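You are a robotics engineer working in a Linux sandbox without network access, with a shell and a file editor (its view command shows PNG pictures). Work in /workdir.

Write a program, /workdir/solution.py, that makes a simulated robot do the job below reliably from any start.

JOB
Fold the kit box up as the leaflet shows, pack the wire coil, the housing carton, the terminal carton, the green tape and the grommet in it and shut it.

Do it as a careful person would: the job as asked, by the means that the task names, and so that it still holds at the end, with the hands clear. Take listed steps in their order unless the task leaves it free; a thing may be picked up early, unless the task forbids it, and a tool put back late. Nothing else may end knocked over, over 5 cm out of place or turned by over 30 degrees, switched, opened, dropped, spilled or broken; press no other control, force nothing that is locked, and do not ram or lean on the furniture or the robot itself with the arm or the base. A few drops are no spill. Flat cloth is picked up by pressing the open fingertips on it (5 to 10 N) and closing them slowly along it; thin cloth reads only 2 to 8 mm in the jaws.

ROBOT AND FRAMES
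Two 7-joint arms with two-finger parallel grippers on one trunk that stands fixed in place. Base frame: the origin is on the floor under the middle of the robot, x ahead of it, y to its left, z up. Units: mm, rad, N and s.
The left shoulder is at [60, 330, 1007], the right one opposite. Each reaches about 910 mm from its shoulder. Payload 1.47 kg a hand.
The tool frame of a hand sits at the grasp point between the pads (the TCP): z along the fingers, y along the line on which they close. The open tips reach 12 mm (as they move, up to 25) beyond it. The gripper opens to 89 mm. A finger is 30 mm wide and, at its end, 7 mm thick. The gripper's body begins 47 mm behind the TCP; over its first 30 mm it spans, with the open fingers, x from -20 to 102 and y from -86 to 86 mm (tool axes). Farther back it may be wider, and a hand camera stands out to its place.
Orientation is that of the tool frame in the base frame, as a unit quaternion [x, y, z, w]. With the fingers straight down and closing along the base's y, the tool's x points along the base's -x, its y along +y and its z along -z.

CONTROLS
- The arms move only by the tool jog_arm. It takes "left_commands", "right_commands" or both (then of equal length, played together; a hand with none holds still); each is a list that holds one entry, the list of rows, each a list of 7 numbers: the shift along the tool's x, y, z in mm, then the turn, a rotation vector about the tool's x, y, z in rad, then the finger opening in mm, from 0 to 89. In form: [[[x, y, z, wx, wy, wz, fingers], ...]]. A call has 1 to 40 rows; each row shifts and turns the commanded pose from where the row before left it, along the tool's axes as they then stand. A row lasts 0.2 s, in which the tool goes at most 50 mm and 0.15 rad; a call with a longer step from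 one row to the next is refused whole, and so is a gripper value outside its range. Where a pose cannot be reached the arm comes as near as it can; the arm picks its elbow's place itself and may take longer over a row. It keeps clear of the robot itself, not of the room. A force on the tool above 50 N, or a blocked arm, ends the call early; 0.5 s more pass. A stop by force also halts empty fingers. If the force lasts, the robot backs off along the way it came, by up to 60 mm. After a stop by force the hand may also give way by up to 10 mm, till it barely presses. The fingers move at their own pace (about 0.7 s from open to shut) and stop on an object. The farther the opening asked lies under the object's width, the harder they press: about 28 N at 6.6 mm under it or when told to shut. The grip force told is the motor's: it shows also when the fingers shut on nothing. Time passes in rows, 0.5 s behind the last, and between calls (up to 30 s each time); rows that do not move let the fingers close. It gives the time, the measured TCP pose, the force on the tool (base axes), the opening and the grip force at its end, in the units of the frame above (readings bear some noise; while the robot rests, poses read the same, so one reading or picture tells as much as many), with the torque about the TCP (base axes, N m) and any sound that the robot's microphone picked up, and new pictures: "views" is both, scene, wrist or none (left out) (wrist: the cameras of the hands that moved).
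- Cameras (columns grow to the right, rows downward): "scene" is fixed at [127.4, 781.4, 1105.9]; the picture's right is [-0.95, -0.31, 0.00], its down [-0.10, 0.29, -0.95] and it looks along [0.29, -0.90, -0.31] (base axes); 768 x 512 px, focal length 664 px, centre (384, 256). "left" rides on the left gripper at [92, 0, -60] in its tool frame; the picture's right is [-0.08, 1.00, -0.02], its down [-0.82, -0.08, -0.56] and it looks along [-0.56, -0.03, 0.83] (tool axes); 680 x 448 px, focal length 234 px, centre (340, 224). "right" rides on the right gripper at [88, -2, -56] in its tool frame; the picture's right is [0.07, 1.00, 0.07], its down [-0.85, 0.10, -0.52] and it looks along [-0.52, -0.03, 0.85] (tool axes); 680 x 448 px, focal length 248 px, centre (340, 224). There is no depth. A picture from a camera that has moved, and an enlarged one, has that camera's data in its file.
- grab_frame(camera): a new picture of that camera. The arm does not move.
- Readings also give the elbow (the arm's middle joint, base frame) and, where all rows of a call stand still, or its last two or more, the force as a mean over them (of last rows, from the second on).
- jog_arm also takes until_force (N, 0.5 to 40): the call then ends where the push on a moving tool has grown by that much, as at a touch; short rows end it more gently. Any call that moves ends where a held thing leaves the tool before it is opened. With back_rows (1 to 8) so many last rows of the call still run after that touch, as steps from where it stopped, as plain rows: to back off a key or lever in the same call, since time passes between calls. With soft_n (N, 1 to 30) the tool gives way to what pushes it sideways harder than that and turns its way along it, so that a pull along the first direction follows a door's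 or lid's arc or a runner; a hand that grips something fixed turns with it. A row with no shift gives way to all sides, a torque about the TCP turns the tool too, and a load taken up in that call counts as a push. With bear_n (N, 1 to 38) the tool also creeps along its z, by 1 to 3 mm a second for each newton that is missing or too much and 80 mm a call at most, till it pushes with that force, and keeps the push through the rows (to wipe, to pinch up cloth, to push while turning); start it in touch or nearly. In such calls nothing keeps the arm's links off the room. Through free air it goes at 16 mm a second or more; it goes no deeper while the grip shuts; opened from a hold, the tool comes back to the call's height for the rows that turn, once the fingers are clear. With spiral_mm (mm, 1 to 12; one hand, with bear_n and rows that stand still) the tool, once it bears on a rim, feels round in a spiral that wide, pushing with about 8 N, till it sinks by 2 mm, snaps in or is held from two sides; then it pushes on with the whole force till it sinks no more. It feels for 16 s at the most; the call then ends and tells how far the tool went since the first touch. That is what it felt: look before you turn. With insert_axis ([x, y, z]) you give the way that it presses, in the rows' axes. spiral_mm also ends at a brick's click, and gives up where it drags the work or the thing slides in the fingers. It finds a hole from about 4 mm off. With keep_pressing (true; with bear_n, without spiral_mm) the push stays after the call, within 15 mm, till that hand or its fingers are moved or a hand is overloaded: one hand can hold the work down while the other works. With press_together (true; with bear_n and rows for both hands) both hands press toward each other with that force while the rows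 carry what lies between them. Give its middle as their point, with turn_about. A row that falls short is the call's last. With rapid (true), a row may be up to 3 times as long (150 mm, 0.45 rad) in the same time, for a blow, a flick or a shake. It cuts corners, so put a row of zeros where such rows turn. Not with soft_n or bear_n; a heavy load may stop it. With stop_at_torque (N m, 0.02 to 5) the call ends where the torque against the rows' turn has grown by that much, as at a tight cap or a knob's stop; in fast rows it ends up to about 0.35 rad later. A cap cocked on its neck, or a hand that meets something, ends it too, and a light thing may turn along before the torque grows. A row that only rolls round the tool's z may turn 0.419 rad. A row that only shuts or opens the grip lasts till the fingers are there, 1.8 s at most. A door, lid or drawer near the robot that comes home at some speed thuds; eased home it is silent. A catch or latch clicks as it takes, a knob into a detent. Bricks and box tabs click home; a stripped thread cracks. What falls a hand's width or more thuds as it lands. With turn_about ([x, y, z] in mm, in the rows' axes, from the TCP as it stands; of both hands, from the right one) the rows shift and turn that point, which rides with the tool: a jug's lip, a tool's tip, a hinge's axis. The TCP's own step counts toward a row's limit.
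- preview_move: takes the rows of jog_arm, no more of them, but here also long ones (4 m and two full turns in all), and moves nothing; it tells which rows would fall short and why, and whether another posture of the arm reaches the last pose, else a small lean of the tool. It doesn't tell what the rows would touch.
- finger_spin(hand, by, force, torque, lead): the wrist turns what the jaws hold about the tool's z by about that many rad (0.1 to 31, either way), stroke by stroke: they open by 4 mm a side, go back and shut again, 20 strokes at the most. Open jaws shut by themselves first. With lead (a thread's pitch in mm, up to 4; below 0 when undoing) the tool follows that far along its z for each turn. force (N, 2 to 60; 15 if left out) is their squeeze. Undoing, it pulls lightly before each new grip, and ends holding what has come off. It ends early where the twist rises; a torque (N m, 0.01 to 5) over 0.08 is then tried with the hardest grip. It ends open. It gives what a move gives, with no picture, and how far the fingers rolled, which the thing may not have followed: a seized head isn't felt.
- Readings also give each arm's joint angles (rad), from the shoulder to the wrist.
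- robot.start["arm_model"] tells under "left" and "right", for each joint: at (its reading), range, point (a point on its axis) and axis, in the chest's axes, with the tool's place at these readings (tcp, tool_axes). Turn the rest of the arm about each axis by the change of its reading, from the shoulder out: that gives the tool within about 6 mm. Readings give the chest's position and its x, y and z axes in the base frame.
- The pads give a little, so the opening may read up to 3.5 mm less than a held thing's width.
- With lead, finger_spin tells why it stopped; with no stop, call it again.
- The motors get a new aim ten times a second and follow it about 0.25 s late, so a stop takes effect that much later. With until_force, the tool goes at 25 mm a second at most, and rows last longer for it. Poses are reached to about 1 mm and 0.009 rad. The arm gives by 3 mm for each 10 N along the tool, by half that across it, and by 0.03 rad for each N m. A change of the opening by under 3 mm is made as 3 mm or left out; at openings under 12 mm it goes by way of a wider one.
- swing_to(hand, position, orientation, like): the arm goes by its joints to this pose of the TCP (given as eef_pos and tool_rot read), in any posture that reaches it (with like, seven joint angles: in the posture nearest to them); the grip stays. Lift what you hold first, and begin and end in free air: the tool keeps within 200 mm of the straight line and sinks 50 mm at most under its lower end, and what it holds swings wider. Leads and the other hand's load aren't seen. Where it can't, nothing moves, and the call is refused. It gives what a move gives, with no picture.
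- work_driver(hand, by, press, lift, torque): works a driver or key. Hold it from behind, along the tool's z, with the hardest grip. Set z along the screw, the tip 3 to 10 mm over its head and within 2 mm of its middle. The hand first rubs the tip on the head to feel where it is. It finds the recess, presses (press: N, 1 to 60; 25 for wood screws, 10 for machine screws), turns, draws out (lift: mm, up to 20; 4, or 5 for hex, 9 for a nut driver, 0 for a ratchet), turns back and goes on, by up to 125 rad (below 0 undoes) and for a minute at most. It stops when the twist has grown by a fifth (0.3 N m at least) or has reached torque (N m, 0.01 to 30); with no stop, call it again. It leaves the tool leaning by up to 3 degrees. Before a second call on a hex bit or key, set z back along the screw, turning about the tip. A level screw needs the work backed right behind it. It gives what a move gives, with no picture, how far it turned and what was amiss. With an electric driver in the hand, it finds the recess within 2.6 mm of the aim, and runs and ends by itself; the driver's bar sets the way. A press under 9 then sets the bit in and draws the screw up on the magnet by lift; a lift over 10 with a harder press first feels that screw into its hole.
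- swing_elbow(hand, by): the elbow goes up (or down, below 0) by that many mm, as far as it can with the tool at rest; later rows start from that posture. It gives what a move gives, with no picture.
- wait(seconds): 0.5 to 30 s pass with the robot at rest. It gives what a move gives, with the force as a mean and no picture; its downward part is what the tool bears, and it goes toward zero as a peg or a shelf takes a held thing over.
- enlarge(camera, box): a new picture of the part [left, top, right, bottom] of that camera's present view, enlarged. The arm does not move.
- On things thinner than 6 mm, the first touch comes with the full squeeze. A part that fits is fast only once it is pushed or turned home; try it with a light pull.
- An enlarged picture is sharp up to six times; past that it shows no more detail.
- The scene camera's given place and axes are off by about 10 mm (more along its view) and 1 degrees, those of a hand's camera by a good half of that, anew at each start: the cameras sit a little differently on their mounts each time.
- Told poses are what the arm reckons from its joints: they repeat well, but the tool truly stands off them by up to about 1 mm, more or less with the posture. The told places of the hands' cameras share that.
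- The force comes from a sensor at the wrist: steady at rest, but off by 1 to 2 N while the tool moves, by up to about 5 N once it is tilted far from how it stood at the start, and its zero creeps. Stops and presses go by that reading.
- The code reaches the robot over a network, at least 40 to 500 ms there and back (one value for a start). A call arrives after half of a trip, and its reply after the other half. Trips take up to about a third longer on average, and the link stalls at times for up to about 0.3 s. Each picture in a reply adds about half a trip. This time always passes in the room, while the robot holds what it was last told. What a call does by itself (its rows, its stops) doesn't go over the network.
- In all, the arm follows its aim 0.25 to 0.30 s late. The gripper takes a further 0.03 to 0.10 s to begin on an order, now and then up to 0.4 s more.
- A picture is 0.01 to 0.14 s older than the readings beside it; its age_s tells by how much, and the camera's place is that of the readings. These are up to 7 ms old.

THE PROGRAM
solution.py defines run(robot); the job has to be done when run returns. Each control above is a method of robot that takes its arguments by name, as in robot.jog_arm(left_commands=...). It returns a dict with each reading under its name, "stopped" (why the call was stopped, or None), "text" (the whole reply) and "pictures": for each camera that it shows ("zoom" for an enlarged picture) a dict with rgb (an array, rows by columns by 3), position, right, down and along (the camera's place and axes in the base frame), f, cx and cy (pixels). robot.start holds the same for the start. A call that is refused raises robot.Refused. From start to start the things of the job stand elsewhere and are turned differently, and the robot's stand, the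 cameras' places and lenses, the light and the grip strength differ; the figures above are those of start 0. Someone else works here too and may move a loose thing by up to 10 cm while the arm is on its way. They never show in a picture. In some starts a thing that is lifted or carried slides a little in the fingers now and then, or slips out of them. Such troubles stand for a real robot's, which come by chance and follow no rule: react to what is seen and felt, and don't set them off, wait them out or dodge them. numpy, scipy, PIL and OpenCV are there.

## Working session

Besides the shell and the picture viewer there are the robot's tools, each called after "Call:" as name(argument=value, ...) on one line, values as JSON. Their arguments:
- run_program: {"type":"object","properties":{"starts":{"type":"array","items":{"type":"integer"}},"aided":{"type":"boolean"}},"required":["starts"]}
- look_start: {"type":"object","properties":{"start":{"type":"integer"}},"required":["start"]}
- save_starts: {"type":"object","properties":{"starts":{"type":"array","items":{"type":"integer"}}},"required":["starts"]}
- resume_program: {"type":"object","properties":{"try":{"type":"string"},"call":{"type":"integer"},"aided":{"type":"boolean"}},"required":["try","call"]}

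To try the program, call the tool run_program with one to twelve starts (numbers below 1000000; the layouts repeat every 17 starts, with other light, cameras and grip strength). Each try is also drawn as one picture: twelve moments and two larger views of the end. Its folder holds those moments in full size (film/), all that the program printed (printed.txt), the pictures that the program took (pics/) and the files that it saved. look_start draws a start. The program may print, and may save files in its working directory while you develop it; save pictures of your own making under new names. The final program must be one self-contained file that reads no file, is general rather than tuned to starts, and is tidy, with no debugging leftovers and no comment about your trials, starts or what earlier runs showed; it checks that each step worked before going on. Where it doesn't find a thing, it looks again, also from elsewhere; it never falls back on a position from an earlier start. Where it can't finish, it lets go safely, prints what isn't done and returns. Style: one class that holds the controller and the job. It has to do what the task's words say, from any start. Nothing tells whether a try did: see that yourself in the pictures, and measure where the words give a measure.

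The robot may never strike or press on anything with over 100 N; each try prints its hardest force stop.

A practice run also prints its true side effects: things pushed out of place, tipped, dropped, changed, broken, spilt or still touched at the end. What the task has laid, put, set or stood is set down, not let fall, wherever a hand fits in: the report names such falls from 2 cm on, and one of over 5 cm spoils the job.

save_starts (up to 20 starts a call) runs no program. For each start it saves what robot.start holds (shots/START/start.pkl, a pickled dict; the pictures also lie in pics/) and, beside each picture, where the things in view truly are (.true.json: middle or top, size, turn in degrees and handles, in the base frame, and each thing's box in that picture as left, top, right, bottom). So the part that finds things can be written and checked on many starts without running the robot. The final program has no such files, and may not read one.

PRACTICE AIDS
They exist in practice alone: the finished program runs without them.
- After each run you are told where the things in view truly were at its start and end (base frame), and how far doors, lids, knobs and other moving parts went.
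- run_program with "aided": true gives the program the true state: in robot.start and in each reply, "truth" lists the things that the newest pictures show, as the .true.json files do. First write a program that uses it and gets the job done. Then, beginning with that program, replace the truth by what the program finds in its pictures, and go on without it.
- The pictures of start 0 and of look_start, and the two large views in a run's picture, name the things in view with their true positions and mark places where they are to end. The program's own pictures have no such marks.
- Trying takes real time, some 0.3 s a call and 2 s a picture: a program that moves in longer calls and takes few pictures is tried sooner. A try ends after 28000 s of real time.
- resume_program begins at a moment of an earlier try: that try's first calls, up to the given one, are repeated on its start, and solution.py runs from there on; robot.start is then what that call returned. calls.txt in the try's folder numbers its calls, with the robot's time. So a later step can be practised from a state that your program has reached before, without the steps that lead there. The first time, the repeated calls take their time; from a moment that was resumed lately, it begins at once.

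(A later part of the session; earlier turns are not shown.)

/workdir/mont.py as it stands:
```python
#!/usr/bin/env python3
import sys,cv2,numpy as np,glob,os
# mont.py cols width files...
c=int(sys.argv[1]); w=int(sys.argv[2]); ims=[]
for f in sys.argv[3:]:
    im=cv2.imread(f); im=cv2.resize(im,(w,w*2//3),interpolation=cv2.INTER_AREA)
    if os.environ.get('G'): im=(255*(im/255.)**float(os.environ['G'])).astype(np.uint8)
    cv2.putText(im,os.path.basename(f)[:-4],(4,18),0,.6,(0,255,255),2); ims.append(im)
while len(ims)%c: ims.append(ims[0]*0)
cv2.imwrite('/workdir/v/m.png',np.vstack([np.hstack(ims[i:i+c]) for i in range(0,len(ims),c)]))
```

View /workdir/v/m.png

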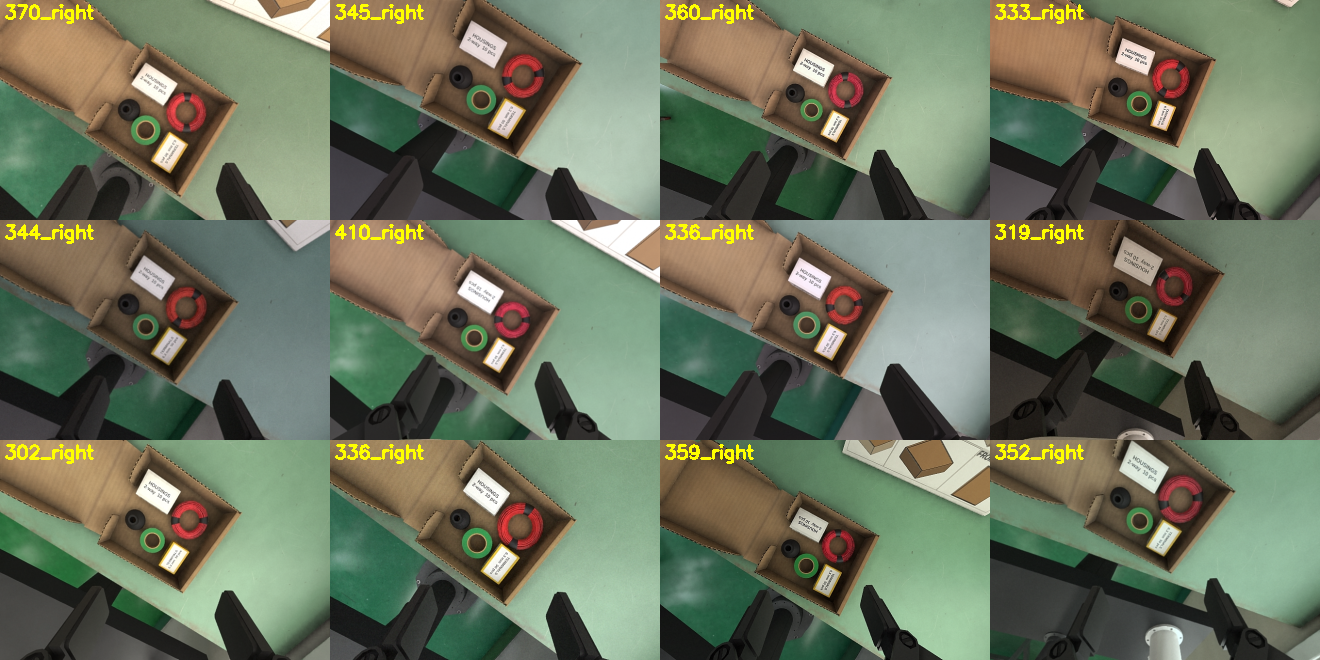

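```bash
cd /workdir && ls runs/089_start1040 runs/089_start1040/film && for d in runs/089_*; do echo "== $d"; cat $d/printed.txt | head -8; done; sed -n 1,40p solution.py; grep -n "open(\|truth\|np.load\|imwrite\|pickle" solution.py; ls v | head -100
```

```text
runs/089_start1040:
calls.txt
film
film.png
pics
printed.txt
solution.py

runs/089_start1040/film:
00_0s.png
01_42s.png
02_70s.png
03_104s.png
04_133s.png
05_190s.png
06_245s.png
07_349s.png
08_435s.png
09_610s.png
10_720s.png
11_825s.png
== runs/089_start1028
== runs/089_start1035
== runs/089_start1036
== runs/089_start1038
== runs/089_start1039
== runs/089_start1040
== runs/089_start1041
== runs/089_start1042
== runs/089_start1043
== runs/089_start1044
== runs/089_start1045
== runs/089_start1054
"""Folds the kit box as its leaflet shows, packs the five parts in it and shuts it.

Box frame: the origin lies on the table under the middle of the box's floor, v points to the
lid, u to the side wall that is farther from the robot, z up. The hand on the lid's side is the
"rear" hand, the other the "front" hand. Lengths are in mm, forces in N, angles in degrees.
"""
import contextlib
import itertools
import re
from collections import namedtuple

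import cv2
import numpy as np
from scipy import ndimage, optimize
from scipy.spatial.transform import Rotation

X, Y, Z = U, V, _ = np.eye(3)
HANDS = ('left', 'right')
SIDE = {'left': 1, 'right': -1}
OTHER = {'left': 'right', 'right': 'left'}
OPEN = 89
REACH = 690
ARM, WRIST_BEHIND, WRIST_ASIDE = 624, 247, 76
HAND_CORNERS = [(0, 86, -45), (112, 35, -80), (-57, 30, -100), (0, 55, -200)]

# One waypoint of a hand: TCP, tool axes, finger opening, longest row. None keeps what was.
Aim = namedtuple('Aim', 'p R gap step', defaults=(None,) * 4)
STAY = Aim()

# The blank: card thickness, creases and half of its outline, in the box frame.
CARD = 2.8
SIDE_CREASE, SIDE_EDGE, EAR_CREASE, WING_CREASE = 91.6, 142.7, 93.2, 86.8
FRONT_EDGE, FRONT_WALL, BACK_CREASE, FLAP_CREASE = -203, -93.5, 96.5, 330.3
RIM = 52.7
HALF_BLANK = [(0, -203), (33, -203), (35, -206.5), (65, -206.5), (67, -203), (85.7, -203), (89, -156),
              (89, -152.7), (130.6, -152.7), (140.8, -132.5), (140.8, -94), (142.7, -92), (142.7, 92),
              (140.8, 94), (140.8, 132.5), (130.6, 152.7), (92, 152.7), (113, 171), (130, 199.5),
              (130, 307), (88, 323.6), (82.2, 331), (70.5, 373.3), (0, 373.3)]
HALF_TRAY = [(0, -98.3), (92.2, -98.3), (92.2, 90)]
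# The walls of the folded box, and the wings and the flap of its open lid: half width, first v, last v.
a.png
all_left.png
all_right.png
all_scene.png
b.png
jobs.pkl
layouts.png
m.png
pack.txt
res.pkl
t35.pkl
t39.pkl
top.png
wide.png
```

View /workdir/runs/089_start1040/film.png

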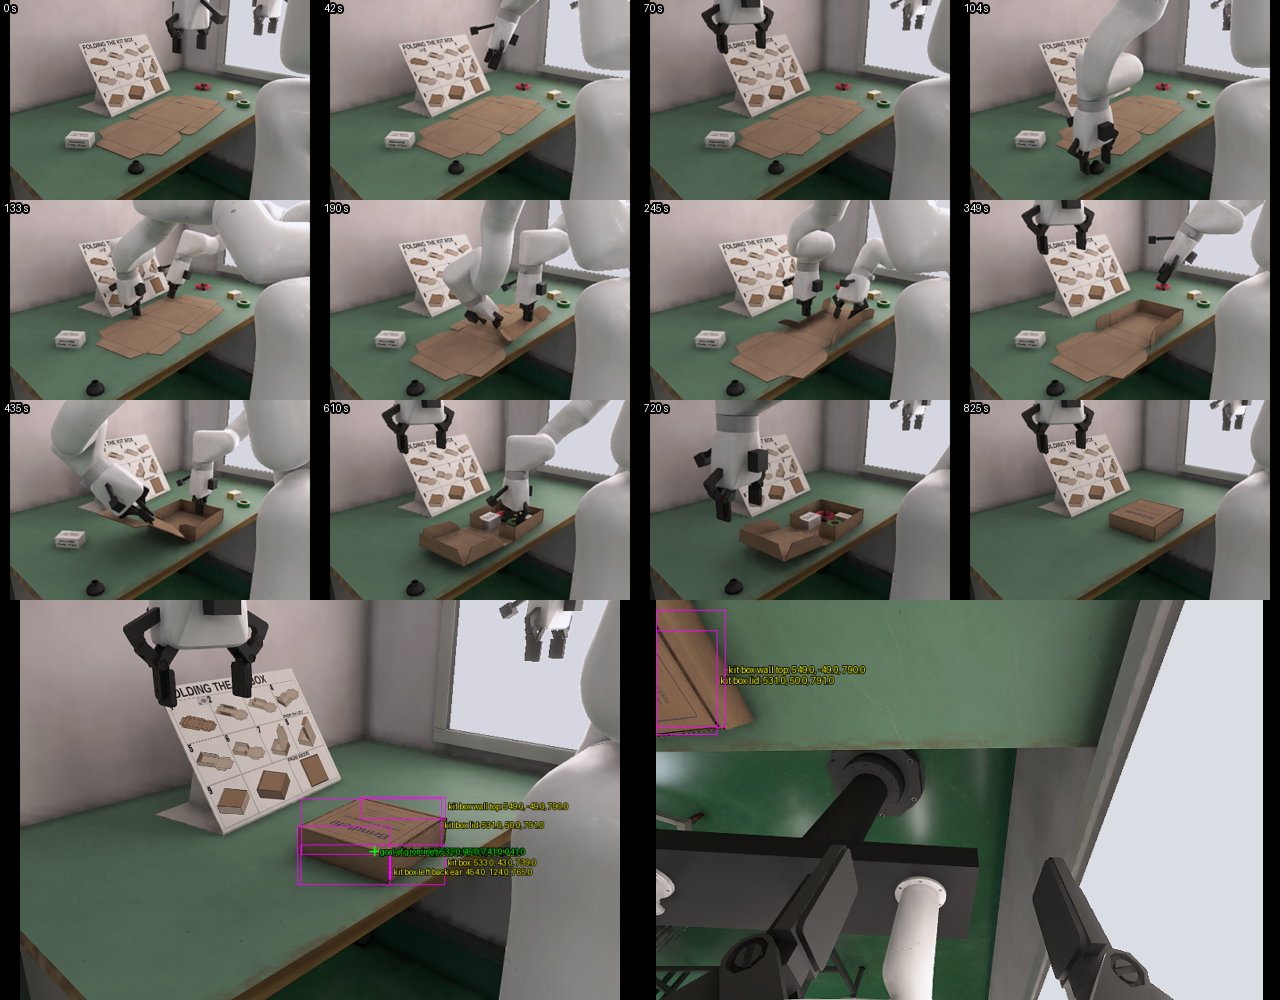

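```bash
cd /workdir && for d in runs/089_*; do cmp solution.py $d/solution.py && echo same $d; done; python3 -m py_compile solution.py && echo compiles; python3 mont.py 4 330 $(for d in runs/089_*; do ls $d/film/*.png | tail -1; done)
```

```text
same runs/089_start1028
same runs/089_start1035
same runs/089_start1036
same runs/089_start1038
same runs/089_start1039
same runs/089_start1040
same runs/089_start1041
same runs/089_start1042
same runs/089_start1043
same runs/089_start1044
same runs/089_start1045
same runs/089_start1054
compiles
```

View /workdir/v/m.png

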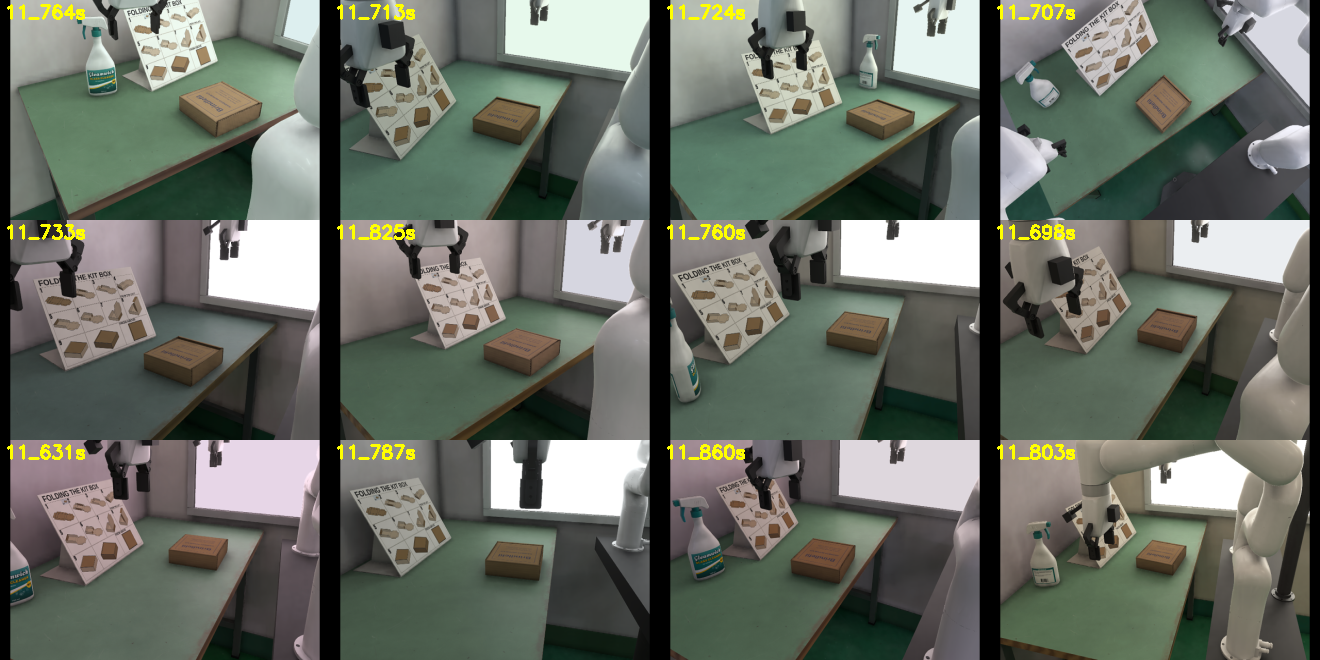

